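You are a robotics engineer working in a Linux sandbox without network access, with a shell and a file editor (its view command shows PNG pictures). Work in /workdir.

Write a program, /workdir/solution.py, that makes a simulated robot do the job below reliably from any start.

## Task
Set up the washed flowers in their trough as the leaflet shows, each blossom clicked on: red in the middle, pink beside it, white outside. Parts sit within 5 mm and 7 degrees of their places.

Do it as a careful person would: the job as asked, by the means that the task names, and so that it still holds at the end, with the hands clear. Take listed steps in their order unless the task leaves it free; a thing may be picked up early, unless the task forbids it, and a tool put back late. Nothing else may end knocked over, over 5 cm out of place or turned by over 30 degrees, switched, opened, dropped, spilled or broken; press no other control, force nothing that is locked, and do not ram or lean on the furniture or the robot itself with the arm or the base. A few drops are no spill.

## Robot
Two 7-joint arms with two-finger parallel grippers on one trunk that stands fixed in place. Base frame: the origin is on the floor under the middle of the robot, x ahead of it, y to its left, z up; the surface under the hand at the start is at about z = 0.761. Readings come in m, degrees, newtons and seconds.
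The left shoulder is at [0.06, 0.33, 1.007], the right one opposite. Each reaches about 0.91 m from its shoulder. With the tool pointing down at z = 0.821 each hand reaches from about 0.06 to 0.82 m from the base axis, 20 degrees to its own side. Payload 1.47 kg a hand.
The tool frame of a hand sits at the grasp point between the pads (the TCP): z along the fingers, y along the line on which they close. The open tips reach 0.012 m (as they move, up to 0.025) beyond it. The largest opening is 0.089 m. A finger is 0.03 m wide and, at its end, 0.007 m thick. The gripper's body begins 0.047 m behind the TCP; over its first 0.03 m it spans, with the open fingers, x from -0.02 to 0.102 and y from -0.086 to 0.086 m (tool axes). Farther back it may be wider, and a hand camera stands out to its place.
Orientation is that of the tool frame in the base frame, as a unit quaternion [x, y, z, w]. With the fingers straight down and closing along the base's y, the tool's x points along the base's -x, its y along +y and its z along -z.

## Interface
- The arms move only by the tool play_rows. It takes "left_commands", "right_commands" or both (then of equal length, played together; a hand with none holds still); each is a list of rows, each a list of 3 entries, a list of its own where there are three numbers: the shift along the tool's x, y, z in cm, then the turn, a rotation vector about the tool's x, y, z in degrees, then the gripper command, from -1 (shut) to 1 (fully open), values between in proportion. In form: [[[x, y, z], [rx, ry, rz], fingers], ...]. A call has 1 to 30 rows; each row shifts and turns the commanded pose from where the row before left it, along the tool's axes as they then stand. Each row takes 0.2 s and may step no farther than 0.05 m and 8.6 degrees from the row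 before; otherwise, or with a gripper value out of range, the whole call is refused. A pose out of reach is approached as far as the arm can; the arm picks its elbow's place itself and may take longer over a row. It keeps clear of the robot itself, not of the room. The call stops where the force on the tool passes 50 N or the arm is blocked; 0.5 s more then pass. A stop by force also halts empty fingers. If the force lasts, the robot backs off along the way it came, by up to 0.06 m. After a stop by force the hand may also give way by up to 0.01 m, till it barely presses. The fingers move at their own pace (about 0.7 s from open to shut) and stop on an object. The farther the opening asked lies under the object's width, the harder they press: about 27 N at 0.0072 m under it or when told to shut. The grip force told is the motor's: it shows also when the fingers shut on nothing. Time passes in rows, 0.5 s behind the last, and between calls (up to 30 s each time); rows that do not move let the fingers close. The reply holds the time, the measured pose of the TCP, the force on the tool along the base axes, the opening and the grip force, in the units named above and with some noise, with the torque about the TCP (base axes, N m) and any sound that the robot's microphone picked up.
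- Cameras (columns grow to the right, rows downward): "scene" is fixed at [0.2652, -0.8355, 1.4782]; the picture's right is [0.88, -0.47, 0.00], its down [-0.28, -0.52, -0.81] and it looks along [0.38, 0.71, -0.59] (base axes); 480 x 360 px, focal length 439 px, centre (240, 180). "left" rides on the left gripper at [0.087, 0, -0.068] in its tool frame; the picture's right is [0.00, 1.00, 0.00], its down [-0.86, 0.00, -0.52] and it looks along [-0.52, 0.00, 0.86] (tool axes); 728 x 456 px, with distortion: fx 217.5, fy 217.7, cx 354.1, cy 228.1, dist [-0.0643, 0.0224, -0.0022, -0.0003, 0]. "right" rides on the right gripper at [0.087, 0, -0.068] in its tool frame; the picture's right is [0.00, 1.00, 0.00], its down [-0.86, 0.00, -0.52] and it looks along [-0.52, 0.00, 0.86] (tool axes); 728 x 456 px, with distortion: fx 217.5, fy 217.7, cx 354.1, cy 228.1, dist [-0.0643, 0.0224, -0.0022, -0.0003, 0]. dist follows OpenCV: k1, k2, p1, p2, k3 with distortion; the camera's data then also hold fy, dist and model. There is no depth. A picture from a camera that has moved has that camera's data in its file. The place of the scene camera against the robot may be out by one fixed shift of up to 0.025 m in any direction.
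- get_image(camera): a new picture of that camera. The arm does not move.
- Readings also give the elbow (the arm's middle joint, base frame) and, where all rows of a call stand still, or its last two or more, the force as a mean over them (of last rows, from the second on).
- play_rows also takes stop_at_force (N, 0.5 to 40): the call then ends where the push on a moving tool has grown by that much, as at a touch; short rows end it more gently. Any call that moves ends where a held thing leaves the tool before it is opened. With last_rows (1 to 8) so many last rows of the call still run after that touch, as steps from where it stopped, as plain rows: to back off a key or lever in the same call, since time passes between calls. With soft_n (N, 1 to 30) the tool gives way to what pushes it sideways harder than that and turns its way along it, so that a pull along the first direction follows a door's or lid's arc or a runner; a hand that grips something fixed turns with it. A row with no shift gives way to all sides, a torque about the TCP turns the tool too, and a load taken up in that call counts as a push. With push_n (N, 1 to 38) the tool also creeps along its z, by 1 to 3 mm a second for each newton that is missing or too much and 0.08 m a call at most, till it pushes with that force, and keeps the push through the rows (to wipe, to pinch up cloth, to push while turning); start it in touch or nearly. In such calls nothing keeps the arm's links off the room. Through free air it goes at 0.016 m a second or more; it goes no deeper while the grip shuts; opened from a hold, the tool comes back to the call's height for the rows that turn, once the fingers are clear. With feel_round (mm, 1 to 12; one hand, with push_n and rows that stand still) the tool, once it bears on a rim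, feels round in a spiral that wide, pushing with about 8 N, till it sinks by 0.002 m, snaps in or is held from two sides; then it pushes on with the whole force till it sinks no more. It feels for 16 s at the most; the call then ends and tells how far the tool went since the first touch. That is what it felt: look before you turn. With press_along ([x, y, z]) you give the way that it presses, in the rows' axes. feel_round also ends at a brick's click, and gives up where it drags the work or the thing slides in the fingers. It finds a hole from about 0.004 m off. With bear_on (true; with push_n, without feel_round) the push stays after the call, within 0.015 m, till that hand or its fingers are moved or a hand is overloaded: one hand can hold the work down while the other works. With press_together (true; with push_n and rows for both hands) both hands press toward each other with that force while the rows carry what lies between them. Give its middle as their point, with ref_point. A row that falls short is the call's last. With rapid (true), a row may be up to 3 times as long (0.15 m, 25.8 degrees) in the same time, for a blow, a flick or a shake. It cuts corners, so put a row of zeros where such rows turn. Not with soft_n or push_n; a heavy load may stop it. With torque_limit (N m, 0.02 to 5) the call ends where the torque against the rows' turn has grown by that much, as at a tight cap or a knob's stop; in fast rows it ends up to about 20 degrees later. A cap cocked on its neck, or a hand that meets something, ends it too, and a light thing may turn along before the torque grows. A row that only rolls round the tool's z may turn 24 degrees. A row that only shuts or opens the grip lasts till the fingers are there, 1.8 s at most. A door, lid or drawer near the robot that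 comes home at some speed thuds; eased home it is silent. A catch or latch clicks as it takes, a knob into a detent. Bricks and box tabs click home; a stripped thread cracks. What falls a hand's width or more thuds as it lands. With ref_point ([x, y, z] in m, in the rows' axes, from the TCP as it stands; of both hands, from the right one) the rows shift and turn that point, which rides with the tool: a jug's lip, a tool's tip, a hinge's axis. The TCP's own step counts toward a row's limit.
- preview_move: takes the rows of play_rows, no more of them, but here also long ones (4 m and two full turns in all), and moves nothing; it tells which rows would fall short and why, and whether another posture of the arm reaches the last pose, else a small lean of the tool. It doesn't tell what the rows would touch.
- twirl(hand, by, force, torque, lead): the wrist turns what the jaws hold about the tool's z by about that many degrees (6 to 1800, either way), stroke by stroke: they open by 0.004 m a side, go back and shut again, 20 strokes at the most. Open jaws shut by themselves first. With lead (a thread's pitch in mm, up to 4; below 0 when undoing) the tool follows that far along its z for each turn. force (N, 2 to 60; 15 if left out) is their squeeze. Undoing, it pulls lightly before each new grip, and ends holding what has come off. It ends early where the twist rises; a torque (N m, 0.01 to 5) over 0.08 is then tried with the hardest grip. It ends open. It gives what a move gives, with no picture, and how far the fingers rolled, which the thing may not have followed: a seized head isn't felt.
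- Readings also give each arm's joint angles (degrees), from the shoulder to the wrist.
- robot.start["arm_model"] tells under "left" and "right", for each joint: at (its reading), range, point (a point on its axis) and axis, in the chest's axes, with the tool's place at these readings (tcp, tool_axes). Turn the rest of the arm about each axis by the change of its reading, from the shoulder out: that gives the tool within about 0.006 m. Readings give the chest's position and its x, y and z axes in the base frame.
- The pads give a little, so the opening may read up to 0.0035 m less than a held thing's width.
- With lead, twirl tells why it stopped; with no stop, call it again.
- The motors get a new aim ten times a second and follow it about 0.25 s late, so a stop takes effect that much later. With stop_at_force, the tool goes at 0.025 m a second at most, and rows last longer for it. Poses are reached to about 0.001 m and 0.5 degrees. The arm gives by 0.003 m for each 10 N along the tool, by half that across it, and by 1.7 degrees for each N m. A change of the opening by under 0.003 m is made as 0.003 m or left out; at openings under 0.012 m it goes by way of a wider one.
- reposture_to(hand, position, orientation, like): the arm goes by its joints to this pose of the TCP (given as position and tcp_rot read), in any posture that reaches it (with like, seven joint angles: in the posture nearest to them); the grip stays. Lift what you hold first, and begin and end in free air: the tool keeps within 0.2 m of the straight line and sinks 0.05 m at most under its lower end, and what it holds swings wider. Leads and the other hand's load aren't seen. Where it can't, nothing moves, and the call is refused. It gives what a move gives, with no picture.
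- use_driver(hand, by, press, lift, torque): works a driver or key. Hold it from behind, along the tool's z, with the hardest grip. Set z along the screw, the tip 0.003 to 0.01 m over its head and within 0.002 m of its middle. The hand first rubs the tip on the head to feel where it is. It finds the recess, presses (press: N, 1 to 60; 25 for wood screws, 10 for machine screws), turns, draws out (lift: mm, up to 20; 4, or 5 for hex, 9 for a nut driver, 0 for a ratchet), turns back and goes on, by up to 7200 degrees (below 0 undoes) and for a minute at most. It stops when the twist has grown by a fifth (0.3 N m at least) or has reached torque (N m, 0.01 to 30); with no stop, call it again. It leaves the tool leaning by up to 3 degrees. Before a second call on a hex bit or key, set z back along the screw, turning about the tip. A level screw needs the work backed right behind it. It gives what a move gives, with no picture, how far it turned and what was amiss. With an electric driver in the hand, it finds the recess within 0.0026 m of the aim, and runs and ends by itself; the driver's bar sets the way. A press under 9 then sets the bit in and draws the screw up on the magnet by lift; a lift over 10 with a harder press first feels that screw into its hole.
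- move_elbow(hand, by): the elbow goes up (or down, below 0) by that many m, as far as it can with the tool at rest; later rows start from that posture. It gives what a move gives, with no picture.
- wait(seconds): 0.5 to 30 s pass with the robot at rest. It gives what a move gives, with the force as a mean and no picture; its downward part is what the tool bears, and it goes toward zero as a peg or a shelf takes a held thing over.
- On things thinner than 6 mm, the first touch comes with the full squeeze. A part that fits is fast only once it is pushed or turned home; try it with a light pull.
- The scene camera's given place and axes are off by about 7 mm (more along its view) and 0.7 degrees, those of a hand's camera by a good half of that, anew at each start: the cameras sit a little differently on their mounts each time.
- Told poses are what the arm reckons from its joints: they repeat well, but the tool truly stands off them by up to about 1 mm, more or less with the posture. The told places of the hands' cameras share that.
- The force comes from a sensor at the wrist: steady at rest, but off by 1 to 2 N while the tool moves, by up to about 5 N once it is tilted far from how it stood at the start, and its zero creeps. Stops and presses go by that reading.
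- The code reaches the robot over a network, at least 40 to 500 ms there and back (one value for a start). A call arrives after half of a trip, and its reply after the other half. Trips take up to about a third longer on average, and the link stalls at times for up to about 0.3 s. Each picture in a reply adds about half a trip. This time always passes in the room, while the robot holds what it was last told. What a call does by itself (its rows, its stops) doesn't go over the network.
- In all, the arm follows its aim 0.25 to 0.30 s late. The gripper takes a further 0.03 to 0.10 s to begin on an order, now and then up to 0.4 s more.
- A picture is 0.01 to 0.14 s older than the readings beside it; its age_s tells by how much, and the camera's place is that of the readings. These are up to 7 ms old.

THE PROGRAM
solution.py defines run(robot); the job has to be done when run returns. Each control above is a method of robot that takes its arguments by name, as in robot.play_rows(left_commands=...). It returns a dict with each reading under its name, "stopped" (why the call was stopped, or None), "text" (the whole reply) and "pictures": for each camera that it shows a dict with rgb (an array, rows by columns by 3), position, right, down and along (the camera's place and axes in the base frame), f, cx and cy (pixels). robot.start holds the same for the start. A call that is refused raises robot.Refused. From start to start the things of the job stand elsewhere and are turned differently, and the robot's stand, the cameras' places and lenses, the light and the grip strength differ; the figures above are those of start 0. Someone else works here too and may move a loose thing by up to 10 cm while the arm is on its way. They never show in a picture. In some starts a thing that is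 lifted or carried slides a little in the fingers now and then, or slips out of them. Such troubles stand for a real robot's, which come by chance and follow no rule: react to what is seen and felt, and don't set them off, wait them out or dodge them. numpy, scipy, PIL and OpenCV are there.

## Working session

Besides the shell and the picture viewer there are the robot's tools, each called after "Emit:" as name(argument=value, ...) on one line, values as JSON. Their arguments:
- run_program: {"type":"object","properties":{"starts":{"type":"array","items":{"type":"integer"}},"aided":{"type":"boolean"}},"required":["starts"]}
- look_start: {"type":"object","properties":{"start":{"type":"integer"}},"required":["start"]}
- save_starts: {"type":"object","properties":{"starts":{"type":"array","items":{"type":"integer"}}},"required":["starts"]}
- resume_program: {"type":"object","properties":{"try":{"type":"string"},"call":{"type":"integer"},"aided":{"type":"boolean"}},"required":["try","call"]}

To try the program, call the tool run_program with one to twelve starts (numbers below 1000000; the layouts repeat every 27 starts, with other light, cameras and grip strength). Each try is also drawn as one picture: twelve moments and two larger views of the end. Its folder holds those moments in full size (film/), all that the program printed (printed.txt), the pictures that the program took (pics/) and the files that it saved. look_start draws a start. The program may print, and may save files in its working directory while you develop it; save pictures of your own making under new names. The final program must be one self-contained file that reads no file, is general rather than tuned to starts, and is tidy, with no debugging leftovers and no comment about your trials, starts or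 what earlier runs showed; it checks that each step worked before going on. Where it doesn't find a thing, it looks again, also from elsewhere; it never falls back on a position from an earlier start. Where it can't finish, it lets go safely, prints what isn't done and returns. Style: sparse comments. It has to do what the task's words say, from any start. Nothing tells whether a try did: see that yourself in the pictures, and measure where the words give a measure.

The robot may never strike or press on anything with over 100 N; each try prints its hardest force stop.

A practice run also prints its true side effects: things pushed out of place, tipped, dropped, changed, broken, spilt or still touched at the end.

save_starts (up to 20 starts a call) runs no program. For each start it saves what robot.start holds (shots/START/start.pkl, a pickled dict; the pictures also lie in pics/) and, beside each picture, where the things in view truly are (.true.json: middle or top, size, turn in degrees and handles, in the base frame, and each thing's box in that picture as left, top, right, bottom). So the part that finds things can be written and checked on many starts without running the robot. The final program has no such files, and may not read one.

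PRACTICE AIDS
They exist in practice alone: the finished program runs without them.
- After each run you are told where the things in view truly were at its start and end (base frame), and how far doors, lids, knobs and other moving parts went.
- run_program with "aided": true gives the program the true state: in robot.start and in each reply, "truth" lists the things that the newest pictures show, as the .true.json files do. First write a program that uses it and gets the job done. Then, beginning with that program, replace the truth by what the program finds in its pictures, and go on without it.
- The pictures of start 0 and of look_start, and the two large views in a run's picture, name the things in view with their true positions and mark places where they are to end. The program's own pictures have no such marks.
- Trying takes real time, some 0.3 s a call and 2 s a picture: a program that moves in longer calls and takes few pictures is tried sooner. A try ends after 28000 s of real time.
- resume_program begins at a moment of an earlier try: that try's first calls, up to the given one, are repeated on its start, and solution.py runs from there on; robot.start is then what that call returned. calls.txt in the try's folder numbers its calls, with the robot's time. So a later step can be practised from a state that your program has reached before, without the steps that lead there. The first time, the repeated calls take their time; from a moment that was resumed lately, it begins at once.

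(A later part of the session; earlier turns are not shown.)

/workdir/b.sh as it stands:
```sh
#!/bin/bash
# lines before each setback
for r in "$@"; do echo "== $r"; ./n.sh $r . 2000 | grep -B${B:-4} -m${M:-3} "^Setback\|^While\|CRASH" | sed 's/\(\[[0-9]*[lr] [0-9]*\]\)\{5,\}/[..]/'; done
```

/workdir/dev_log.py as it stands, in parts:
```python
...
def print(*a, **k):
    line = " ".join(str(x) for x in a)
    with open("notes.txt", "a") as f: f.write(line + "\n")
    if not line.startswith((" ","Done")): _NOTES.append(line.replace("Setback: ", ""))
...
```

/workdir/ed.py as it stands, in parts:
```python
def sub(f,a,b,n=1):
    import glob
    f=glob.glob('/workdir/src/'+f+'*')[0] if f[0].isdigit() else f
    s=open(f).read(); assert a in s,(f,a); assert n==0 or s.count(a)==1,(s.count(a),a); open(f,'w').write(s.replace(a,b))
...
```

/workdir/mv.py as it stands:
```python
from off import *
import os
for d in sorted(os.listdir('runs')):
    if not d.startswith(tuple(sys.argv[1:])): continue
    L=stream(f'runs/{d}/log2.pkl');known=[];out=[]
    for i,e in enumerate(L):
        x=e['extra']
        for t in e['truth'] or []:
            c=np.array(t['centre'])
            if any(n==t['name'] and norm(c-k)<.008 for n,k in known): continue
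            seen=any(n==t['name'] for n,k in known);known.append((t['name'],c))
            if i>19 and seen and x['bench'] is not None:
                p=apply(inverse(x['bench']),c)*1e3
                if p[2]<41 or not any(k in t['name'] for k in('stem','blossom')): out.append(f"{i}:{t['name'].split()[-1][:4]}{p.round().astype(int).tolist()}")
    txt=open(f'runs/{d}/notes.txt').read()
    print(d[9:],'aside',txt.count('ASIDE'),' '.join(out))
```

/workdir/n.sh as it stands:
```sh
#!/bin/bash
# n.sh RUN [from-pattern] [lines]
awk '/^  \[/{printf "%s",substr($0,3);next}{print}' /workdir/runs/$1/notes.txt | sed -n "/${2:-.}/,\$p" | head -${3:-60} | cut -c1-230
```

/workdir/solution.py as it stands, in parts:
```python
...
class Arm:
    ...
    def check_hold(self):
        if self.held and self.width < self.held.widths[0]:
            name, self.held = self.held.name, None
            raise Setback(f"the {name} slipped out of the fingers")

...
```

```bash
cd /workdir && grep -h -A2 "left the tool" runs/*/notes.txt | cut -c1-260 | head -40; ls runs; cat ed.py; cat off.py | head -80
```

```text
  stop l 644.1 the held thing left the tool  0.0
Setback: the stem slipped out of the fingers.
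  [95l 652]
--
  stop l 160.6 the held thing left the tool thud 0.0
Setback: the stem slipped out of the fingers.
  [35l 176]
--
  stop l 437.8 the held thing left the tool thud, thud, thud 0.0
Setback: the stem slipped out of the fingers.
  [64l 449]
--
  stop r 1014.8 the held thing left the tool  0.0
Setback: the white blossom slipped out of the fingers.
  [150l 1027]
--
  stop r 1293.3 the held thing left the tool thud 0.0
Setback: the white blossom slipped out of the fingers.
  [207l 1302]
--
  stop r 1083.0 the held thing left the tool  0.0244
  took right white blossom 0.0244 tilt 135 tip [3.5 0.0 20.5] call 471
Setback: the white blossom slipped out of the fingers.
013_start110
013_start112
013_start114
013_start117
013_start118
013_start119
013_start120
013_start121
013_start122
013_start123
013_start125
013_start126
015_start110
015_start119
015_start127
015_start128
015_start129
015_start130
015_start132
015_start133
015_start136
015_start151
019_start132
def sub(f,a,b,n=1):
    import glob
    f=glob.glob('/workdir/src/'+f+'*')[0] if f[0].isdigit() else f
    s=open(f).read(); assert a in s,(f,a); assert n==0 or s.count(a)==1,(s.count(a),a); open(f,'w').write(s.replace(a,b))
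def between(f,a,b,new):
    import glob
    f=glob.glob('/workdir/src/'+f+'*')[0] if f[0].isdigit() else f
    s=open(f).read(); i=s.index(a); j=s.index(b,i+1) if b else len(s); open(f,'w').write(s[:i]+new+s[j:])
import glob,pickle,sys,time
from mont import *
for f in sorted(glob.glob('/workdir/src/*.py')): exec(compile(open(f).read(),f,'exec'))
DBG=[]
def DEBUG(*a): DBG.append(a)
np.set_printoptions(suppress=True,precision=2,linewidth=170)
class FakeArm(Arm):
    def __init__(s,side): s.side=side;s.mounts=[];s.lens_fix=np.eye(4);s.tint=np.ones(3,np.float32)
def views(d,usefix=True,only=None):
    arms={s:FakeArm(s) for s in('left','right')};V=[]
    for e in load(d):
        a=arms[e['side']];a.readings=e['readings']
        if usefix: a.lens_fix=e['fix']
        if 'tint' in e: a.tint=e['tint']
        if only is not None and len(V) not in only and len(V)>18: V.append(None);continue
        v=View(e['pic'],a);a.mounts.append(v.mount);v.index=len(V);v.truth=e['truth'];v.tag=e['tag'];v.rd=e['readings'];v.extra=e.get('extra');V.append(v)
    return V
def truths(V):
    return list({(t['name'],tuple(t['centre'])):t for v in V for t in v.truth}.values())
RUNS=['005_start0','005_start4']+[f'006_start{s}' for s in [1,3,6,7,8,10,16,18,23,24,26]]
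def zoom(v,box,k,gamma=.7):
    im=v.rgb[box[1]:box[3],box[0]:box[2],::-1]
    im=cv2.resize((255*(np.clip(im,0,255)/255)**gamma).astype(np.uint8),None,fx=k,fy=k,interpolation=cv2.INTER_CUBIC)
    def draw(P,c=(0,0,255),line=False,r=1):
        uv=(v.project(np.asarray(P).reshape(-1,3))-box[:2]+.5)*k-.5
        if line: cv2.polylines(im,[(uv*16).astype(np.int32)],False,c,1,cv2.LINE_AA,4)
        else:
            for p in uv: cv2.circle(im,(int(p[0]*16),int(p[1]*16)),16*r,c,-1,cv2.LINE_AA,4)
    return im,draw
def around(v,P,w,h,k,gamma=.7):
    u=v.project(np.asarray(P));x=int(np.clip(u[0]-w//2,0,728-w));y=int(np.clip(u[1]-h//2,0,456-h))
    return zoom(v,(x,y,x+w,y+h),k,gamma)

def cviews(d):
    V=views(d);C=pickle.load(open('/workdir/cal.pkl','rb'))
    for v in V: v.arm.lens_fix=C[d,v.arm.side]
    tr=[t for t in truths(V) if t['name']=='flower trough'][0]
    B=flat_pose(*tr['centre'][:2],(tr['foot_top_z'][0]+tr['centre'][2]-.0225)/2,tr['yaw']+90)
    for side in('left','right'):
        W=[v for v in V if v.arm.side==side];balance(W[0].arm,W,B)
    return V,B
def ortho(v,F,ur,vr,res):
    a,b=np.meshgrid(np.arange(ur[0],ur[1],res)*MM,np.arange(vr[0],vr[1],res)*MM)
    im=v.at('rgb',apply(F,np.stack([a,b,0*a],-1)))[...,::-1]
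    im=np.ascontiguousarray((255*(im/255)**.7).astype(np.uint8))
    for x in range(ur[0],ur[1],10):
        for y in range(vr[0],vr[1],10):
            cv2.circle(im,(round((x-ur[0])/res),round((y-vr[0])/res)),2 if x%50==0 and y%50==0 else 1,(0,0,255) if x==0 or y==0 else (255,0,0),-1)
    return im
class FakeRobot:
    class Refused(Exception): pass
    def __init__(s,n): s.start=pickle.load(open(f'/workdir/shots/{n%27}/start.pkl','rb'))
def job_at(d,v):
    J=Job(FakeRobot(int(d.split('start')[1])));x=v.extra;J.left.readings.update(v.rd)
    J.bench=x['bench'];J.holder=None if x['holder'] is None else Holder(x['holder'])
    J.loose=[(Blossom(f,c) if c else globals()[k](f)) for k,f,c in x['loose']];J.planted={k:PlantedStem(f) for k,f in x['planted'].items()};J.crowned={k:Blossom(f[1] if isinstance(f,tuple) else f,COLOURS[k]) for k,f in x['crowned'].items()}
    return J
class _E:
    def __init__(s,x): s.extra=x;s.rd=x['readings']
def job_call(d,call):
    C=stream(f'/workdir/runs/{d}/calls.pkl');x=[c['state'] for c in C if c['state']['call']==call][0]
    J=job_at(d,_E(x))
    for a in J.arms:
        s=x['arms'][a.side];a.aim=s['aim'];a.opening=s['opening'];a.grasp=s['grasp']
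        if s['held']: k,f,c=s['held'];a.held=Blossom(f,c) if c else globals()[k](f)
    return J
def with_hiders(d,v,subject=None):
    J=job_at(d,v);a=getattr(J,v.arm.side);v.hiders=J.hiders(a,*([subject(J)] if subject else []));return v
```

```bash
cd /workdir && cat > e.py <<'EOF'
from ed import *
sub('20','''        if self.held and self.width < self.held.widths[0]:''','''        if self.held and (self.width < self.held.widths[0] or "left the tool" in str(self.readings.get("stopped"))):''')
EOF
python e.py && cat src/*.py dev_log.py > solution.py && python -c "import ast;ast.parse(open('solution.py').read())" && df -h /workdir | tail -1 && du -sh runs && rm -rf runs/013_start11[0247] runs/013_start12[0-6] && du -sh runs
```

```text
/dev/vda        252G  3.4G   78G   5% /
1.8G	runs
1.2G	runs
```

Emit:
run_program(starts=[157,159,163,178,137,146,160,155,165,166,167,168], aided=true)

```text
start 157: the program ran to its end; ended at 1191 s after 483 calls; force stops 0; side effects: none; picture: runs/020_start157/film.png
truly, at the start (base frame, m): stem holder middle [0.496, -0.05, 0.799], turned 103.0 degrees; leafy stem middle [0.551, 0.169, 0.773], turned -67.0 degrees; leafy stem middle [0.46, 0.152, 0.769], turned 124.0 degrees; leafy stem middle [0.656, 0.146, 0.772], turned -58.0 degrees; leafy stem middle [0.562, 0.098, 0.773], turned -39.0 degrees; leafy stem middle [0.466, 0.292, 0.771], turned 57.0 degrees; white blossom middle [0.668, -0.264, 0.78], turned -86.0 degrees; pink blossom middle [0.601, -0.235, 0.78], turned -16.0 degrees; red blossom middle [0.701, -0.37, 0.78], turned 149.0 degrees; pink blossom middle [0.662, -0.185, 0.78], turned -86.0 degrees; white blossom middle [0.506, -0.298, 0.78], turned -118.0 degrees; flower board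 middle [0.585, -0.02, 0.772], turned -86.0 degrees; flower trough middle [0.645, -0.015, 0.783], turned -86.0 degrees
truly, at the end (base frame, m): stem holder middle [0.643, -0.016, 0.805], turned 94.0 degrees; leafy stem middle [0.64, 0.029, 0.872], turned 86.0 degrees; leafy stem middle [0.643, -0.016, 0.883], turned 76.0 degrees; leafy stem middle [0.649, -0.101, 0.858], turned 37.0 degrees; leafy stem middle [0.647, -0.06, 0.872], turned 169.0 degrees; leafy stem middle [0.637, 0.07, 0.858], turned 54.0 degrees; white blossom middle [0.652, -0.137, 0.94], turned 5.0 degrees; pink blossom middle [0.639, 0.049, 0.959], turned -40.0 degrees; red blossom middle [0.643, -0.016, 0.972], turned 168.0 degrees; pink blossom middle [0.649, -0.08, 0.959], turned -142.0 degrees; white blossom middle [0.634, 0.107, 0.94], turned 171.0 degrees
The flowers are set up.
real 1381 cpu 134 views 116 MB 255

start 159: the program ran to its end; ended at 998 s after 403 calls; force stops 0; side effects: none; picture: runs/020_start159/film.png
truly, at the start (base frame, m): stem holder middle [0.481, 0.083, 0.815], turned -55.0 degrees; leafy stem middle [0.588, 0.19, 0.79], turned 96.0 degrees; leafy stem middle [0.593, 0.251, 0.807], turned -97.0 degrees; leafy stem middle [0.686, 0.385, 0.784], turned 27.0 degrees; leafy stem middle [0.429, 0.266, 0.783], turned -71.0 degrees; leafy stem middle [0.471, 0.389, 0.788], turned -157.0 degrees; white blossom middle [0.644, -0.192, 0.796], turned -86.0 degrees; pink blossom middle [0.58, -0.243, 0.796], turned 141.0 degrees; red blossom middle [0.631, -0.331, 0.788], turned -150.0 degrees; pink blossom middle [0.653, -0.094, 0.796], turned 179.0 degrees; white blossom middle [0.467, -0.278, 0.796], turned 148.0 degrees; flower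 board middle [0.561, 0.053, 0.788], turned -86.0 degrees; flower trough middle [0.621, 0.057, 0.799], turned -86.0 degrees
truly, at the end (base frame, m): stem holder middle [0.62, 0.059, 0.821], turned -86.0 degrees; leafy stem middle [0.62, 0.058, 0.899], turned 32.0 degrees; leafy stem middle [0.627, -0.027, 0.874], turned 74.0 degrees; leafy stem middle [0.623, 0.014, 0.888], turned 64.0 degrees; leafy stem middle [0.614, 0.144, 0.874], turned -47.0 degrees; leafy stem middle [0.617, 0.103, 0.888], turned 93.0 degrees; white blossom middle [0.631, -0.063, 0.956], turned -82.0 degrees; pink blossom middle [0.615, 0.123, 0.975], turned 55.0 degrees; red blossom middle [0.62, 0.058, 0.988], turned 139.0 degrees; pink blossom middle [0.624, -0.006, 0.975], turned 154.0 degrees; white blossom middle [0.612, 0.181, 0.956], turned -87.0 degrees; flower board middle [0.561, 0.053, 0.788], turned -86.0 degrees
The flowers are set up.
real 1114 cpu 90 views 96 MB 254

start 163: the program ran to its end; ended at 1172 s after 486 calls; force stops 0; side effects: none; picture: runs/020_start163/film.png
truly, at the start (base frame, m): stem holder middle [0.44, 0.22, 0.797], turned 121.0 degrees; leafy stem middle [0.498, 0.442, 0.771], turned 9.0 degrees; leafy stem middle [0.364, 0.403, 0.771], turned 150.0 degrees; leafy stem middle [0.434, 0.068, 0.772], turned -35.0 degrees; leafy stem middle [0.397, 0.484, 0.771], turned 100.0 degrees; leafy stem middle [0.57, 0.27, 0.778], turned -126.0 degrees; white blossom middle [0.497, -0.122, 0.778], turned 122.0 degrees; pink blossom middle [0.393, -0.046, 0.778], turned 136.0 degrees; red blossom middle [0.55, -0.221, 0.778], turned -2.0 degrees; pink blossom middle [0.524, -0.016, 0.778], turned -87.0 degrees; white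 blossom middle [0.428, -0.152, 0.778], turned 18.0 degrees; flower board middle [0.496, 0.128, 0.77], turned -83.0 degrees; flower trough middle [0.556, 0.135, 0.782], turned -83.0 degrees
truly, at the end (base frame, m): stem holder middle [0.555, 0.134, 0.803], turned 96.0 degrees; leafy stem middle [0.55, 0.178, 0.87], turned 22.0 degrees; leafy stem middle [0.565, 0.048, 0.857], turned 21.0 degrees; leafy stem middle [0.56, 0.09, 0.87], turned 58.0 degrees; leafy stem middle [0.545, 0.219, 0.857], turned -167.0 degrees; leafy stem middle [0.554, 0.133, 0.881], turned 150.0 degrees; white blossom middle [0.57, 0.013, 0.938], turned 114.0 degrees; pink blossom middle [0.548, 0.198, 0.957], turned -128.0 degrees; red blossom middle [0.554, 0.133, 0.97], turned -101.0 degrees; pink blossom middle [0.563, 0.07, 0.957], turned -50.0 degrees; white blossom middle [0.541, 0.255, 0.938], turned 82.0 degrees; flower board middle [0.496, 0.128, 0.77], turned -83.0 degrees; flower trough middle [0.556, 0.135, 0.782], turned -84.0 degrees
the holder is not where it was seen. the left camera has no clear view. The flowers are set up.
real 1355 cpu 155 views 128 MB 263

start 178: the program ran to its end; ended at 909 s after 396 calls; force stops 0; side effects: none; picture: runs/020_start178/film.png
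truly, at the start (base frame, m): stem holder middle [0.577, -0.044, 0.796], turned 52.0 degrees; leafy stem middle [0.73, 0.064, 0.768], turned -78.0 degrees; leafy stem middle [0.536, 0.17, 0.771], turned 158.0 degrees; leafy stem middle [0.551, 0.07, 0.77], turned -84.0 degrees; leafy stem middle [0.587, 0.211, 0.771], turned 137.0 degrees; leafy stem middle [0.677, 0.115, 0.789], turned -77.0 degrees; white blossom middle [0.69, -0.353, 0.777], turned -90.0 degrees; pink blossom middle [0.611, -0.357, 0.777], turned 97.0 degrees; red blossom middle [0.657, -0.458, 0.777], turned -104.0 degrees; pink blossom middle [0.634, -0.292, 0.777], turned 92.0 degrees; white blossom middle [0.517, -0.392, 0.777], turned -35.0 degrees; tall wardrobe door middle [0.699, 0.753, 1.011], turned to 0.0 degrees (shut 0.0, open 100.0); flower trough middle [0.687, -0.103, 0.781], turned -90.0 degrees
truly, at the end (base frame, m): stem holder middle [0.686, -0.106, 0.802], turned 90.0 degrees; leafy stem middle [0.685, -0.191, 0.856], turned 12.0 degrees; leafy stem middle [0.685, -0.15, 0.869], turned 60.0 degrees; leafy stem middle [0.685, -0.105, 0.88], turned 34.0 degrees; leafy stem middle [0.686, -0.061, 0.869], turned -173.0 degrees; leafy stem middle [0.686, -0.02, 0.855], turned 94.0 degrees; white blossom middle [0.686, -0.228, 0.937], turned -154.0 degrees; pink blossom middle [0.685, -0.041, 0.956], turned 51.0 degrees; red blossom middle [0.685, -0.105, 0.969], turned -135.0 degrees; pink blossom middle [0.685, -0.17, 0.956], turned 165.0 degrees; white blossom middle [0.686, 0.017, 0.937], turned -96.0 degrees
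truly, parts that move: tall wardrobe door turns from 0 (shut) to 100 (open) degrees: 0 at the start, 0 to 0 on the way, 0 at the end
The flowers are set up.
real 1043 cpu 92 views 96 MB 259

start 137: the program ran to its end; ended at 1119 s after 480 calls; force stops 0; side effects: none; picture: runs/020_start137/film.png
truly, at the start (base frame, m): stem holder middle [0.436, -0.087, 0.807], turned -74.0 degrees; leafy stem middle [0.501, 0.125, 0.782], turned -96.0 degrees; leafy stem middle [0.587, 0.165, 0.782], turned -164.0 degrees; leafy stem middle [0.483, 0.388, 0.774], turned -79.0 degrees; leafy stem middle [0.484, 0.083, 0.782], turned 55.0 degrees; leafy stem middle [0.494, 0.171, 0.782], turned 44.0 degrees; white blossom middle [0.653, -0.235, 0.788], turned 43.0 degrees; pink blossom middle [0.44, -0.245, 0.788], turned -92.0 degrees; red blossom middle [0.592, -0.339, 0.788], turned -88.0 degrees; pink blossom middle [0.585, -0.153, 0.788], turned 47.0 degrees; white blossom middle [0.518, -0.258, 0.788], turned -97.0 degrees; flower board middle [0.535, -0.013, 0.78], turned -88.0 degrees; flower trough middle [0.595, -0.011, 0.792], turned -88.0 degrees; flower leaflet middle [0.838, -0.363, 0.894], turned -91.0 degrees
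truly, at the end (base frame, m): stem holder middle [0.594, -0.011, 0.813], turned -88.0 degrees; leafy stem middle [0.592, 0.034, 0.881], turned 76.0 degrees; leafy stem middle [0.596, -0.097, 0.867], turned -116.0 degrees; leafy stem middle [0.591, 0.075, 0.867], turned 59.0 degrees; leafy stem middle [0.595, -0.055, 0.881], turned 67.0 degrees; leafy stem middle [0.593, -0.011, 0.891], turned 59.0 degrees; white blossom middle [0.597, -0.133, 0.948], turned 27.0 degrees; pink blossom middle [0.591, 0.054, 0.967], turned 75.0 degrees; red blossom middle [0.593, -0.011, 0.981], turned -71.0 degrees; pink blossom middle [0.596, -0.075, 0.968], turned 16.0 degrees
truly, parts that move: trigger turns from 0 (shut) to 22 (open) degrees: -0 at the start, -0 to -0 on the way, -0 at the end
the fingers did not get hold of the stem. The flowers are set up.
real 1303 cpu 145 views 127 MB 258

start 146: the program ran to its end; ended at 990 s after 448 calls; force stops 0; side effects: none; picture: runs/020_start146/film.png
truly, at the start (base frame, m): stem holder middle [0.601, -0.017, 0.803], turned 133.0 degrees; leafy stem middle [0.757, 0.373, 0.773], turned 32.0 degrees; leafy stem middle [0.652, 0.192, 0.778], turned -179.0 degrees; leafy stem middle [0.501, 0.333, 0.776], turned 160.0 degrees; leafy stem middle [0.556, 0.418, 0.775], turned 6.0 degrees; leafy stem middle [0.592, 0.273, 0.778], turned 5.0 degrees; white blossom middle [0.735, -0.186, 0.784], turned -84.0 degrees; pink blossom middle [0.55, -0.169, 0.784], turned 111.0 degrees; red blossom middle [0.746, -0.29, 0.784], turned 111.0 degrees; pink blossom middle [0.726, -0.106, 0.784], turned -84.0 degrees; white blossom middle [0.6, -0.284, 0.784], turned -44.0 degrees; flower board middle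 [0.645, 0.056, 0.776], turned -84.0 degrees; flower trough middle [0.704, 0.063, 0.788], turned -84.0 degrees
truly, at the end (base frame, m): stem holder middle [0.705, 0.064, 0.809], turned 96.0 degrees; leafy stem middle [0.714, -0.022, 0.863], turned 20.0 degrees; leafy stem middle [0.71, 0.02, 0.877], turned 102.0 degrees; leafy stem middle [0.701, 0.108, 0.877], turned 80.0 degrees; leafy stem middle [0.707, 0.064, 0.888], turned 65.0 degrees; leafy stem middle [0.697, 0.149, 0.863], turned 113.0 degrees; white blossom middle [0.719, -0.058, 0.945], turned -66.0 degrees; pink blossom middle [0.699, 0.128, 0.964], turned -154.0 degrees; red blossom middle [0.711, 0.064, 0.977], turned 80.0 degrees; pink blossom middle [0.711, 0.0, 0.964], turned -77.0 degrees; white blossom middle [0.694, 0.186, 0.944], turned 80.0 degrees
the holder is not where it was seen. The flowers are set up.
real 1192 cpu 119 views 120 MB 285

start 160: the program ran to its end; ended at 1087 s after 489 calls; force stops 0; side effects: none; picture: runs/020_start160/film.png
truly, at the start (base frame, m): stem holder middle [0.41, 0.015, 0.812], turned 85.0 degrees; leafy stem middle [0.386, 0.276, 0.786], turned 30.0 degrees; leafy stem middle [0.492, -0.018, 0.787], turned 2.0 degrees; leafy stem middle [0.46, 0.325, 0.786], turned 137.0 degrees; leafy stem middle [0.396, 0.166, 0.785], turned 42.0 degrees; leafy stem middle [0.509, 0.178, 0.787], turned -12.0 degrees; white blossom middle [0.582, -0.266, 0.793], turned -86.0 degrees; pink blossom middle [0.444, -0.239, 0.793], turned 129.0 degrees; red blossom middle [0.53, -0.39, 0.793], turned 63.0 degrees; pink blossom middle [0.578, -0.168, 0.793], turned -120.0 degrees; white blossom middle [0.412, -0.318, 0.793], turned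 84.0 degrees; flower trough middle [0.561, -0.017, 0.797], turned -86.0 degrees; flower board middle [0.501, -0.02, 0.785], turned -86.0 degrees; microfibre cloth middle [0.79, 0.047, 0.781], its own corners [[0.73, 0.107, 0.774], [0.728, 0.097, 0.781], [0.72, 0.095, 0.786], [0.735, 0.107, 0.792]], 28% lying open
truly, at the end (base frame, m): stem holder middle [0.563, -0.015, 0.818], turned 94.0 degrees; leafy stem middle [0.56, 0.029, 0.885], turned 109.0 degrees; leafy stem middle [0.566, -0.06, 0.885], turned 79.0 degrees; leafy stem middle [0.563, -0.015, 0.896], turned 60.0 degrees; leafy stem middle [0.558, 0.071, 0.872], turned 86.0 degrees; leafy stem middle [0.569, -0.101, 0.872], turned 74.0 degrees; white blossom middle [0.556, 0.107, 0.953], turned -117.0 degrees; pink blossom middle [0.559, 0.049, 0.972], turned 87.0 degrees; red blossom middle [0.563, -0.015, 0.985], turned 95.0 degrees; pink blossom middle [0.568, -0.08, 0.972], turned -116.0 degrees; white blossom middle [0.571, -0.137, 0.953], turned 91.0 degrees; flower leaflet middle [0.833, -0.367, 0.899], turned -86.0 degrees; tall wardrobe door middle [0.513, 0.838, 1.027], turned to 0.0 degrees (shut 0.0, open 100.0)
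truly, parts that move: tall wardrobe door turns from 0 (shut) to 100 (open) degrees: 0 at the start, 0 to 0 on the way, 0 at the end
the right arm has no clear way. The flowers are set up.
real 1305 cpu 112 views 127 MB 253

start 155: the program ran to its end; ended at 1078 s after 472 calls; force stops 0; side effects: none; picture: runs/020_start155/film.png
truly, at the start (base frame, m): stem holder middle [0.408, -0.216, 0.808], turned 90.0 degrees; leafy stem middle [0.543, 0.168, 0.783], turned 166.0 degrees; leafy stem middle [0.485, 0.382, 0.775], turned -72.0 degrees; leafy stem middle [0.608, 0.127, 0.781], turned 121.0 degrees; leafy stem middle [0.508, 0.049, 0.783], turned 113.0 degrees; leafy stem middle [0.505, 0.118, 0.783], turned -91.0 degrees; white blossom middle [0.556, -0.292, 0.789], turned -91.0 degrees; pink blossom middle [0.485, -0.255, 0.789], turned 166.0 degrees; red blossom middle [0.623, -0.384, 0.789], turned 177.0 degrees; pink blossom middle [0.58, -0.226, 0.789], turned 165.0 degrees; white blossom middle [0.508, -0.385, 0.789], turned 180.0 degrees; flower trough middle [0.584, -0.046, 0.793], turned -89.0 degrees; flower board middle [0.524, -0.048, 0.781], turned -89.0 degrees; flower leaflet middle [0.865, -0.405, 0.895], turned -94.0 degrees
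truly, at the end (base frame, m): stem holder middle [0.583, -0.048, 0.814], turned 91.0 degrees; leafy stem middle [0.581, 0.038, 0.867], turned -56.0 degrees; leafy stem middle [0.582, -0.004, 0.881], turned -44.0 degrees; leafy stem middle [0.585, -0.092, 0.881], turned 53.0 degrees; leafy stem middle [0.583, -0.048, 0.892], turned 92.0 degrees; leafy stem middle [0.585, -0.134, 0.867], turned -6.0 degrees; white blossom middle [0.58, 0.074, 0.949], turned -151.0 degrees; pink blossom middle [0.582, 0.016, 0.968], turned 175.0 degrees; red blossom middle [0.583, -0.048, 0.981], turned -137.0 degrees; pink blossom middle [0.586, -0.113, 0.968], turned 62.0 degrees; white blossom middle [0.585, -0.17, 0.949], turned -179.0 degrees; tall wardrobe door middle [0.57, 0.81, 1.023], turned to 0.0 degrees (shut 0.0, open 100.0)
truly, parts that move: tall wardrobe door turns from 0 (shut) to 100 (open) degrees: 0 at the start, 0 to 0 on the way, 0 at the end
The flowers are set up.
real 1292 cpu 109 views 114 MB 253

start 165: the program ran to its end; ended at 960 s after 403 calls; force stops 0; side effects: none; picture: runs/020_start165/film.png
truly, at the start (base frame, m): stem holder middle [0.517, -0.022, 0.81], turned -116.0 degrees; leafy stem middle [0.527, 0.243, 0.801], turned -112.0 degrees; leafy stem middle [0.506, 0.158, 0.785], turned 108.0 degrees; leafy stem middle [0.67, 0.158, 0.782], turned -95.0 degrees; leafy stem middle [0.508, 0.201, 0.785], turned -35.0 degrees; leafy stem middle [0.485, 0.294, 0.785], turned -5.0 degrees; white blossom middle [0.615, -0.257, 0.791], turned -91.0 degrees; pink blossom middle [0.439, -0.191, 0.791], turned 139.0 degrees; red blossom middle [0.638, -0.357, 0.791], turned 1.0 degrees; pink blossom middle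 [0.551, -0.149, 0.791], turned -178.0 degrees; white blossom middle [0.524, -0.295, 0.791], turned -91.0 degrees; flower board middle [0.556, -0.005, 0.783], turned -91.0 degrees; flower trough middle [0.616, -0.007, 0.795], turned -91.0 degrees
truly, at the end (base frame, m): stem holder middle [0.615, -0.008, 0.816], turned -92.0 degrees; leafy stem middle [0.615, -0.008, 0.894], turned 113.0 degrees; leafy stem middle [0.614, -0.052, 0.883], turned 90.0 degrees; leafy stem middle [0.614, -0.093, 0.869], turned 26.0 degrees; leafy stem middle [0.617, 0.037, 0.883], turned 48.0 degrees; leafy stem middle [0.618, 0.078, 0.869], turned -8.0 degrees; white blossom middle [0.614, -0.13, 0.951], turned -109.0 degrees; pink blossom middle [0.617, 0.057, 0.97], turned -179.0 degrees; red blossom middle [0.615, -0.008, 0.983], turned -16.0 degrees; pink blossom middle [0.615, -0.072, 0.97], turned 150.0 degrees; white blossom middle [0.62, 0.115, 0.951], turned -156.0 degrees
The flowers are set up.
real 1112 cpu 100 views 100 MB 252

start 166: the program ran to its end; ended at 1099 s after 505 calls; force stops 0; side effects: none; picture: runs/020_start166/film.png
truly, at the start (base frame, m): stem holder middle [0.591, -0.007, 0.802], turned -90.0 degrees; leafy stem middle [0.759, 0.385, 0.769], turned 67.0 degrees; leafy stem middle [0.605, 0.125, 0.777], turned 47.0 degrees; leafy stem middle [0.568, 0.11, 0.782], turned 164.0 degrees; leafy stem middle [0.52, 0.018, 0.772], turned -32.0 degrees; leafy stem middle [0.615, 0.335, 0.777], turned 100.0 degrees; white blossom middle [0.708, -0.256, 0.783], turned -89.0 degrees; pink blossom middle [0.521, -0.277, 0.783], turned 96.0 degrees; red blossom middle [0.729, -0.355, 0.783], turned 7.0 degrees; pink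 blossom middle [0.641, -0.194, 0.783], turned -59.0 degrees; white blossom middle [0.619, -0.297, 0.783], turned -89.0 degrees; flower board middle [0.641, -0.006, 0.775], turned -89.0 degrees; flower trough middle [0.701, -0.006, 0.787], turned -89.0 degrees
truly, at the end (base frame, m): stem holder middle [0.699, -0.005, 0.808], turned -89.0 degrees; leafy stem middle [0.699, -0.091, 0.862], turned 14.0 degrees; leafy stem middle [0.7, -0.05, 0.876], turned 75.0 degrees; leafy stem middle [0.699, -0.005, 0.886], turned -101.0 degrees; leafy stem middle [0.698, 0.081, 0.862], turned 100.0 degrees; leafy stem middle [0.698, 0.039, 0.876], turned 97.0 degrees; white blossom middle [0.699, -0.128, 0.943], turned -106.0 degrees; pink blossom middle [0.697, 0.059, 0.963], turned 19.0 degrees; red blossom middle [0.699, -0.005, 0.976], turned 42.0 degrees; pink blossom middle [0.701, -0.07, 0.963], turned -164.0 degrees; white blossom middle [0.697, 0.117, 0.943], turned 15.0 degrees
the red blossom is no longer under the hand. The flowers are set up.
real 1325 cpu 120 views 127 MB 252

start 167: the program ran to its end; ended at 928 s after 374 calls; force stops 0; side effects: none; picture: runs/020_start167/film.png
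truly, at the start (base frame, m): stem holder middle [0.528, 0.168, 0.801], turned 98.0 degrees; leafy stem middle [0.583, 0.252, 0.776], turned 173.0 degrees; leafy stem middle [0.496, 0.385, 0.776], turned -35.0 degrees; leafy stem middle [0.471, 0.296, 0.78], turned -18.0 degrees; leafy stem middle [0.568, 0.05, 0.776], turned -1.0 degrees; leafy stem middle [0.631, 0.447, 0.774], turned -106.0 degrees; white blossom middle [0.71, -0.167, 0.782], turned 161.0 degrees; pink blossom middle [0.56, -0.134, 0.782], turned -72.0 degrees; red blossom middle [0.726, -0.282, 0.782], turned -90.0 degrees; pink blossom middle [0.683, -0.045, 0.782], turned 117.0 degrees; white blossom middle [0.593, -0.218, 0.782], turned 82.0 degrees; flower board middle [0.576, 0.083, 0.774], turned -84.0 degrees; flower trough middle [0.636, 0.089, 0.786], turned -84.0 degrees
truly, at the end (base frame, m): stem holder middle [0.635, 0.089, 0.807], turned 95.0 degrees; leafy stem middle [0.635, 0.088, 0.885], turned 102.0 degrees; leafy stem middle [0.64, 0.045, 0.875], turned 94.0 degrees; leafy stem middle [0.627, 0.174, 0.861], turned 91.0 degrees; leafy stem middle [0.631, 0.133, 0.875], turned 113.0 degrees; leafy stem middle [0.643, 0.003, 0.861], turned 61.0 degrees; white blossom middle [0.648, -0.033, 0.942], turned -122.0 degrees; pink blossom middle [0.63, 0.153, 0.962], turned 38.0 degrees; red blossom middle [0.635, 0.088, 0.975], turned -69.0 degrees; pink blossom middle [0.642, 0.025, 0.962], turned 110.0 degrees; white blossom middle [0.625, 0.211, 0.942], turned 101.0 degrees; flower board middle [0.576, 0.083, 0.774], turned -84.0 degrees
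The flowers are set up.
real 1057 cpu 87 views 92 MB 254

start 168: the program ran to its end; ended at 1171 s after 573 calls; force stops 0; side effects: none; picture: runs/020_start168/film.png
truly, at the start (base frame, m): stem holder middle [0.497, 0.059, 0.814], turned 86.0 degrees; leafy stem middle [0.643, 0.198, 0.789], turned -144.0 degrees; leafy stem middle [0.513, 0.249, 0.789], turned -113.0 degrees; leafy stem middle [0.731, 0.254, 0.784], turned -65.0 degrees; leafy stem middle [0.627, 0.256, 0.808], turned -63.0 degrees; leafy stem middle [0.54, 0.35, 0.789], turned -17.0 degrees; white blossom middle [0.566, -0.133, 0.795], turned 36.0 degrees; pink blossom middle [0.463, -0.121, 0.795], turned 9.0 degrees; red blossom middle [0.577, -0.295, 0.795], turned -136.0 degrees; pink blossom middle [0.643, -0.073, 0.795], turned 95.0 degrees; white blossom middle [0.465, -0.244, 0.795], turned 122.0 degrees; flower trough middle [0.64, 0.06, 0.799], turned -93.0 degrees; flower board middle [0.58, 0.062, 0.787], turned -93.0 degrees; flower leaflet middle [0.816, -0.322, 0.901], turned -90.0 degrees
truly, at the end (base frame, m): stem holder middle [0.639, 0.06, 0.82], turned 87.0 degrees; leafy stem middle [0.639, 0.062, 0.899], turned 30.0 degrees; leafy stem middle [0.644, 0.146, 0.874], turned 104.0 degrees; leafy stem middle [0.637, 0.016, 0.888], turned 12.0 degrees; leafy stem middle [0.635, -0.025, 0.874], turned -52.0 degrees; leafy stem middle [0.641, 0.105, 0.888], turned 95.0 degrees; white blossom middle [0.646, 0.183, 0.955], turned 45.0 degrees; pink blossom middle [0.636, -0.004, 0.975], turned 172.0 degrees; red blossom middle [0.64, 0.065, 0.988], turned 178.0 degrees; pink blossom middle [0.642, 0.125, 0.975], turned -30.0 degrees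; white blossom middle [0.634, -0.061, 0.956], turned 138.0 degrees; flower leaflet middle [0.816, -0.322, 0.901], turned -90.0 degrees; flower board middle [0.58, 0.062, 0.787], turned -93.0 degrees
the stem is not where it was seen. the pink blossom is no longer under the hand. the right arm has no clear way. The flowers are set up.
real 1335 cpu 123 views 154 MB 257
```

View /workdir/runs/020_start146/film.png

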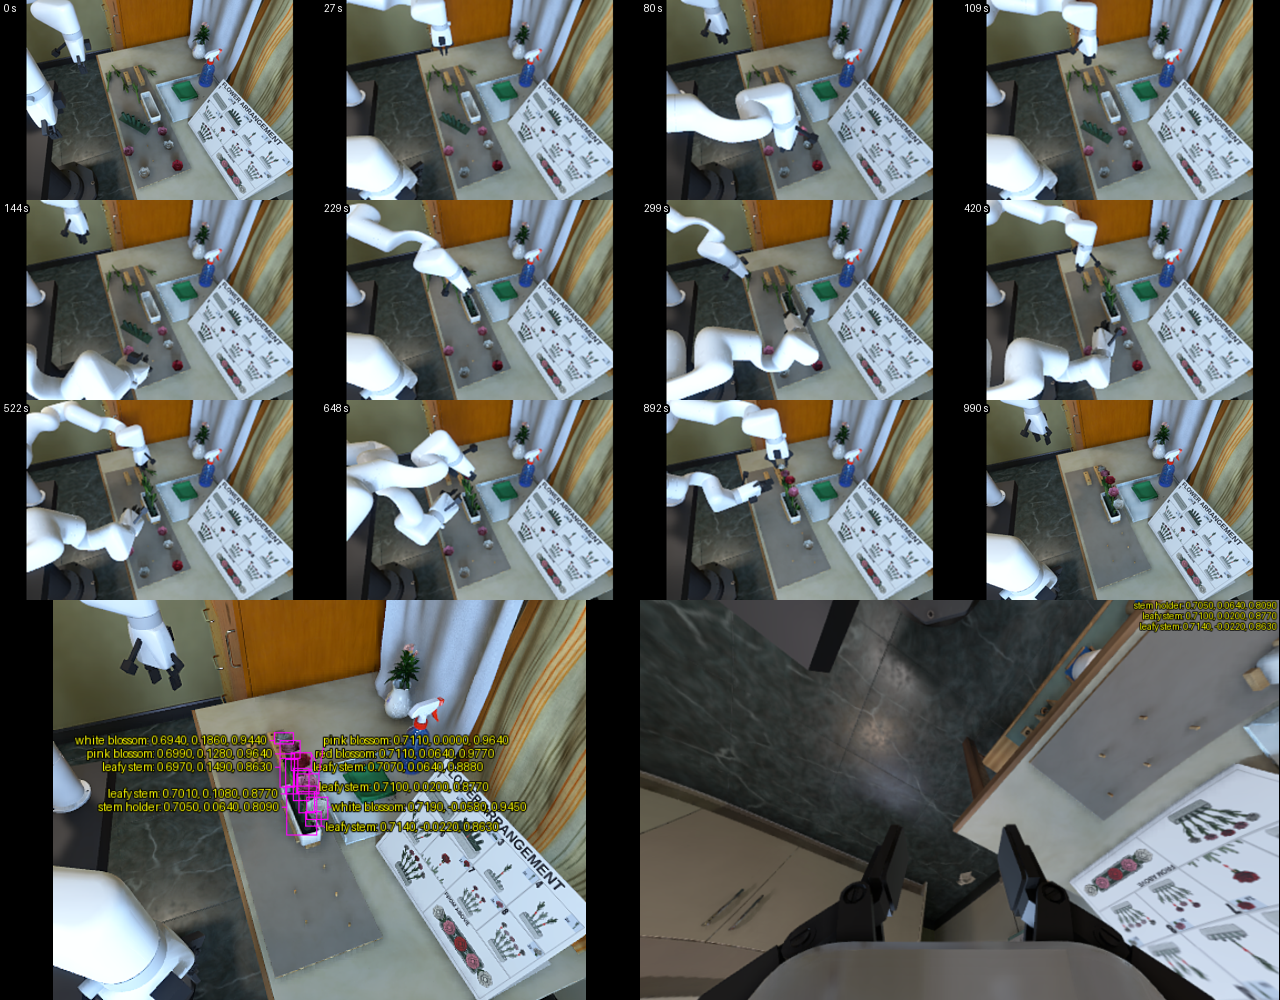

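```bash
cd /workdir && B=6 M=4 ./b.sh 020_start163 020_start137 020_start146 020_start160 020_start166 020_start168; python mv.py 020
```

```text
== 020_start163
[..]  stock h1 s2 s2 s1 s2 s1 p6 w2 p4 r5 w4
  choose holder [-106.2 98.9 -0.3 -106.2 98.9 26.7] left  [1.8 0.4 0.4] call 49
[20l 96][21l 100]  fit22 holder [8.4 -4.9 -2.4 0.5 1.3 -1.6] 0.15 20x,21x
[22l 103]  fit23 holder [14.2 -5.2 -5.6 2.2 2.5 -0.5] 0.21 20x,21x,22x
Setback: the holder is not where it was seen.
--
  stop l 904.4 touch  0.0455
  lower 5.3
  stop l 907.2 touch snap 0.0455
  lower 3.8 12
Done: inner right pink blossom.
  choose white blossom [-157.9 -266.6 1.4 -157.9 -266.6 28.4] left  [1.9 0.3 0.5] call 379
Setback: the left camera has no clear view.
== 020_start137
[63l 416][64r 416]  fit54 planted [-1.0 0.6 1.2 -1.0 1.1 -0.0] 0.85 63,64
Done: outer left stem.
  choose stem [-22.1 252.3 3.3 17.2 98.0 19.5] left ASIDE [7.3 5.9 0.4] call 206
[65l 444][66l 451]  fit55 stem [0.1 1.5 -1.5 -1.3 -0.4 -0.0] 0.80 65,66
[67l 460]  fit56 stem [1.2 0.1 2.1 0.1 0.5 0.0] 0.72 67
  stop l 462.9 touch  0.0176
Setback: the fingers did not get hold of the stem.
== 020_start146
[..]  stock h0 s2 s2 s2 s2 s1 p3 w3 w2 r4 p4
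  choose holder [-109.9 -68.2 -0.8 -110.1 -68.2 26.2] left  [3.4 0.7 0.8] call 48
[20l 84][21l 89]  fit20 holder [-4.0 -3.1 2.3 0.7 -0.5 0.4] 0.14 20x,21x
[22l 92]  fit21 holder [-23.9 -6.4 0.6 -4.0 -4.5 -4.3] 0.24 20x,21x,22x
Setback: the holder is not where it was seen.
== 020_start160
  lower 12.8
  lower 1.1
[52l 370][53r 370]  fit48 planted [1.8 0.2 0.4 0.2 -0.2 0.0] 0.93 52,53
Done: inner right stem.
  choose stem [-211.7 246.6 -3.4 -95.2 140.5 24.0] right  [5.6 3.0 0.9] call 172
[54r 382][55r 388]  fit49 stem [-1.5 0.5 -1.7 0.5 0.7 -0.0] 0.88 54,55
Setback: the right arm has no clear way.
== 020_start166
== 020_start168
  lower 3.1
[61l 378][62r 378]  fit53 planted [0.5 0.2 -2.2 -0.0 0.5 -0.0] 0.94 61,62
Done: outer left stem.
  choose stem [57.5 194.8 41.1 -101.3 197.8 22.4] left  [5.6 3.6 0.4] call 195
[63l 384][64l 390]  fit54 stem [0.0 0.0 0.0 0.0 0.0 0.0] 0.00 63x,64x
[65l 392]  fit55 stem [0.0 0.0 0.0 0.0 0.0 0.0] 0.00 63x,64x,65x
Setback: the stem is not where it was seen.
--
[94l 592][95l 600]  fit83 socket [2.7 1.4 -1.0 -0.0 -0.0 -0.0] 0.82 94,95
[96l 611]Setback: the pink blossom is no longer under the hand.
[..]  stock w4 w3 p4 p4
  choose pink blossom [7.1 -132.1 2.7 7.1 -132.1 29.7] right  [3.5 0.6 0.6] call 345
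[111r 682][112r 692]  fit97 socket [4.7 -4.1 -3.3 0.0 -0.0 -0.0] 0.86 111,112
[113r 704]  took right pink blossom 0.0354 tilt 40 tip [6.4 0.0 19.3] call 360
Setback: the right arm has no clear way.
137 aside 2 86:stem[-135, 27, 13]
146 aside 2 20:hold[-116, -120, 37] 73:stem[-117, 57, 13] 85:stem[-106, 36, 13]
155 aside 2 47:stem[-116, 68, 13] 62:stem[-107, -32, 13] 62:stem[-65, 144, 13]
157 aside 5 31:stem[-110, -58, 12] 54:stem[-129, 160, 12] 66:stem[-140, 118, 12] 78:stem[-106, -71, 12]
159 aside 2 54:stem[-108, 28, 14]
160 aside 2 74:stem[-132, 188, 12] 86:stem[-100, 105, 12]
163 aside 2 20:hold[-116, 157, 38] 70:stem[-129, 6, 13] 80:stem[-133, -21, 13]
165 aside 2 31:stem[-130, 0, 13] 67:stem[-133, -57, 13]
166 aside 4 23:stem[-145, 125, 17] 58:stem[-136, 87, 13] 81:blos[-64, -352, 19] 99:blos[-122, -63, 17] 102:blos[-132, 31, 19]
167 aside 0 
168 aside 2 32:stem[-60, 105, 13] 96:blos[-121, -271, 18] 114:blos[-110, -121, 18] 136:blos[-123, -56, 16] 139:blos[-108, -64, 18]
178 aside 2 
```

```bash
cd /workdir && ls v | head -50; ls; cat mont.py | head -40
```

```text
a.png
b.png
left.png
scene.png
b.sh
ba.pkl
cal.pkl
cl.py
dev_log.py
e.py
ed.py
exp1.py
exp2.py
exp3.py
fv.py
len.pkl
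mem.log
mont.py
mv.py
mv0.py
n.sh
o0
o1
off.py
ortho0.py
pics
probe.py
repo.pkl
runs
s.sh
shots
solution.py
src
src_015
start0
t1.py
t10.py
t11.py
t12.py
t13.py
t14.py
t15.py
t16.py
t17.py
t18.py
t19.py
t2.py
t20.py
t21.py
t22.py
t23.py
t24.py
t25.py
t26.py
t3.py
t4.py
t5.py
t6.py
t7.py
t8.py
t9.py
t_all.py
t_ba.py
t_det.py
t_dim.py
t_f.py
t_reach.py
t_st.py
t_st2.py
tints.pkl
tr.py
up.py
v
import cv2,numpy as np,pickle,sys,glob
import os
def stream(f):
    out=[];f=open(f,'rb')
    while f.peek(1): out.append(pickle.load(f))
    return out
class Pic(dict):
    def __missing__(s,k): return cv2.imread(s['file'])[...,::-1]
def load(d):
    if os.path.exists(f'/workdir/runs/{d}/log.pkl'): return pickle.load(open(f'/workdir/runs/{d}/log.pkl','rb'))
    L=stream(f'/workdir/runs/{d}/log2.pkl')
    P=sorted(glob.glob(f'/workdir/runs/{d}/pics/*.png'),key=lambda p:int(os.path.basename(p).split('_')[0]));P=P[len(P)-len(L):]
    for e,p in zip(L,P): assert e['side'] in p; e['pic']=Pic(e['pic'],file=p)
    return L
def grid(ims,n,f='/workdir/v/a.png'):
    h=max(i.shape[0] for i in ims);w=max(i.shape[1] for i in ims)
    ims=[cv2.copyMakeBorder(i if i.ndim==3 else cv2.cvtColor(i,cv2.COLOR_GRAY2BGR),0,h-i.shape[0],0,w-i.shape[1],0) for i in ims]
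    while len(ims)%n: ims.append(ims[0]*0)
    cv2.imwrite(f,np.vstack([np.hstack(ims[i:i+n]) for i in range(0,len(ims),n)]))
def lab(im,t):
    im=np.ascontiguousarray(im);cv2.putText(im,str(t),(4,16),0,.55,(0,0,0),3);cv2.putText(im,str(t),(4,16),0,.55,(0,255,255),1);return im
if __name__=='__main__':
    L=load(sys.argv[1]);idx=[int(x) for x in sys.argv[2:]]
    grid([lab(L[i]['pic']['rgb'][:380,:,::-1],f"{i} {L[i]['side']} {L[i]['tag'][0]}") for i in idx],2 if len(idx)<=6 else 3)
```

```bash
cd /workdir && cat > t27.py <<'EOF'
import cv2,glob,numpy as np
fs=sorted(glob.glob('runs/020_start146/film/*'))
print(fs)
im=cv2.imread('shots/11/pics/000_scene.png') if glob.glob('shots/11/pics/000_scene.png') else None
print(glob.glob('shots/11/*'),glob.glob('shots/11/pics/*'))
im=cv2.resize(im[130:360,270:480],None,fx=4.5,fy=4.5,interpolation=cv2.INTER_LANCZOS4)
cv2.imwrite('v/a.png',im)
EOF
python t27.py; ls pics o0 o1 | head -30
```

```text
['runs/020_start146/film/00_0s.png', 'runs/020_start146/film/01_27s.png', 'runs/020_start146/film/02_80s.png', 'runs/020_start146/film/03_109s.png', 'runs/020_start146/film/04_144s.png', 'runs/020_start146/film/05_229s.png', 'runs/020_start146/film/06_299s.png', 'runs/020_start146/film/07_420s.png', 'runs/020_start146/film/08_522s.png', 'runs/020_start146/film/09_648s.png', 'runs/020_start146/film/10_892s.png', 'runs/020_start146/film/11_990s.png']
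['shots/11/start.pkl', 'shots/11/pics'] ['shots/11/pics/000_scene.png', 'shots/11/pics/000_left.json', 'shots/11/pics/000_left.png', 'shots/11/pics/000_scene.json', 'shots/11/pics/000_scene.true.json', 'shots/11/pics/000_right.true.json', 'shots/11/pics/000_right.png', 'shots/11/pics/000_left.true.json', 'shots/11/pics/000_right.json']
o0
o1

pics:
```

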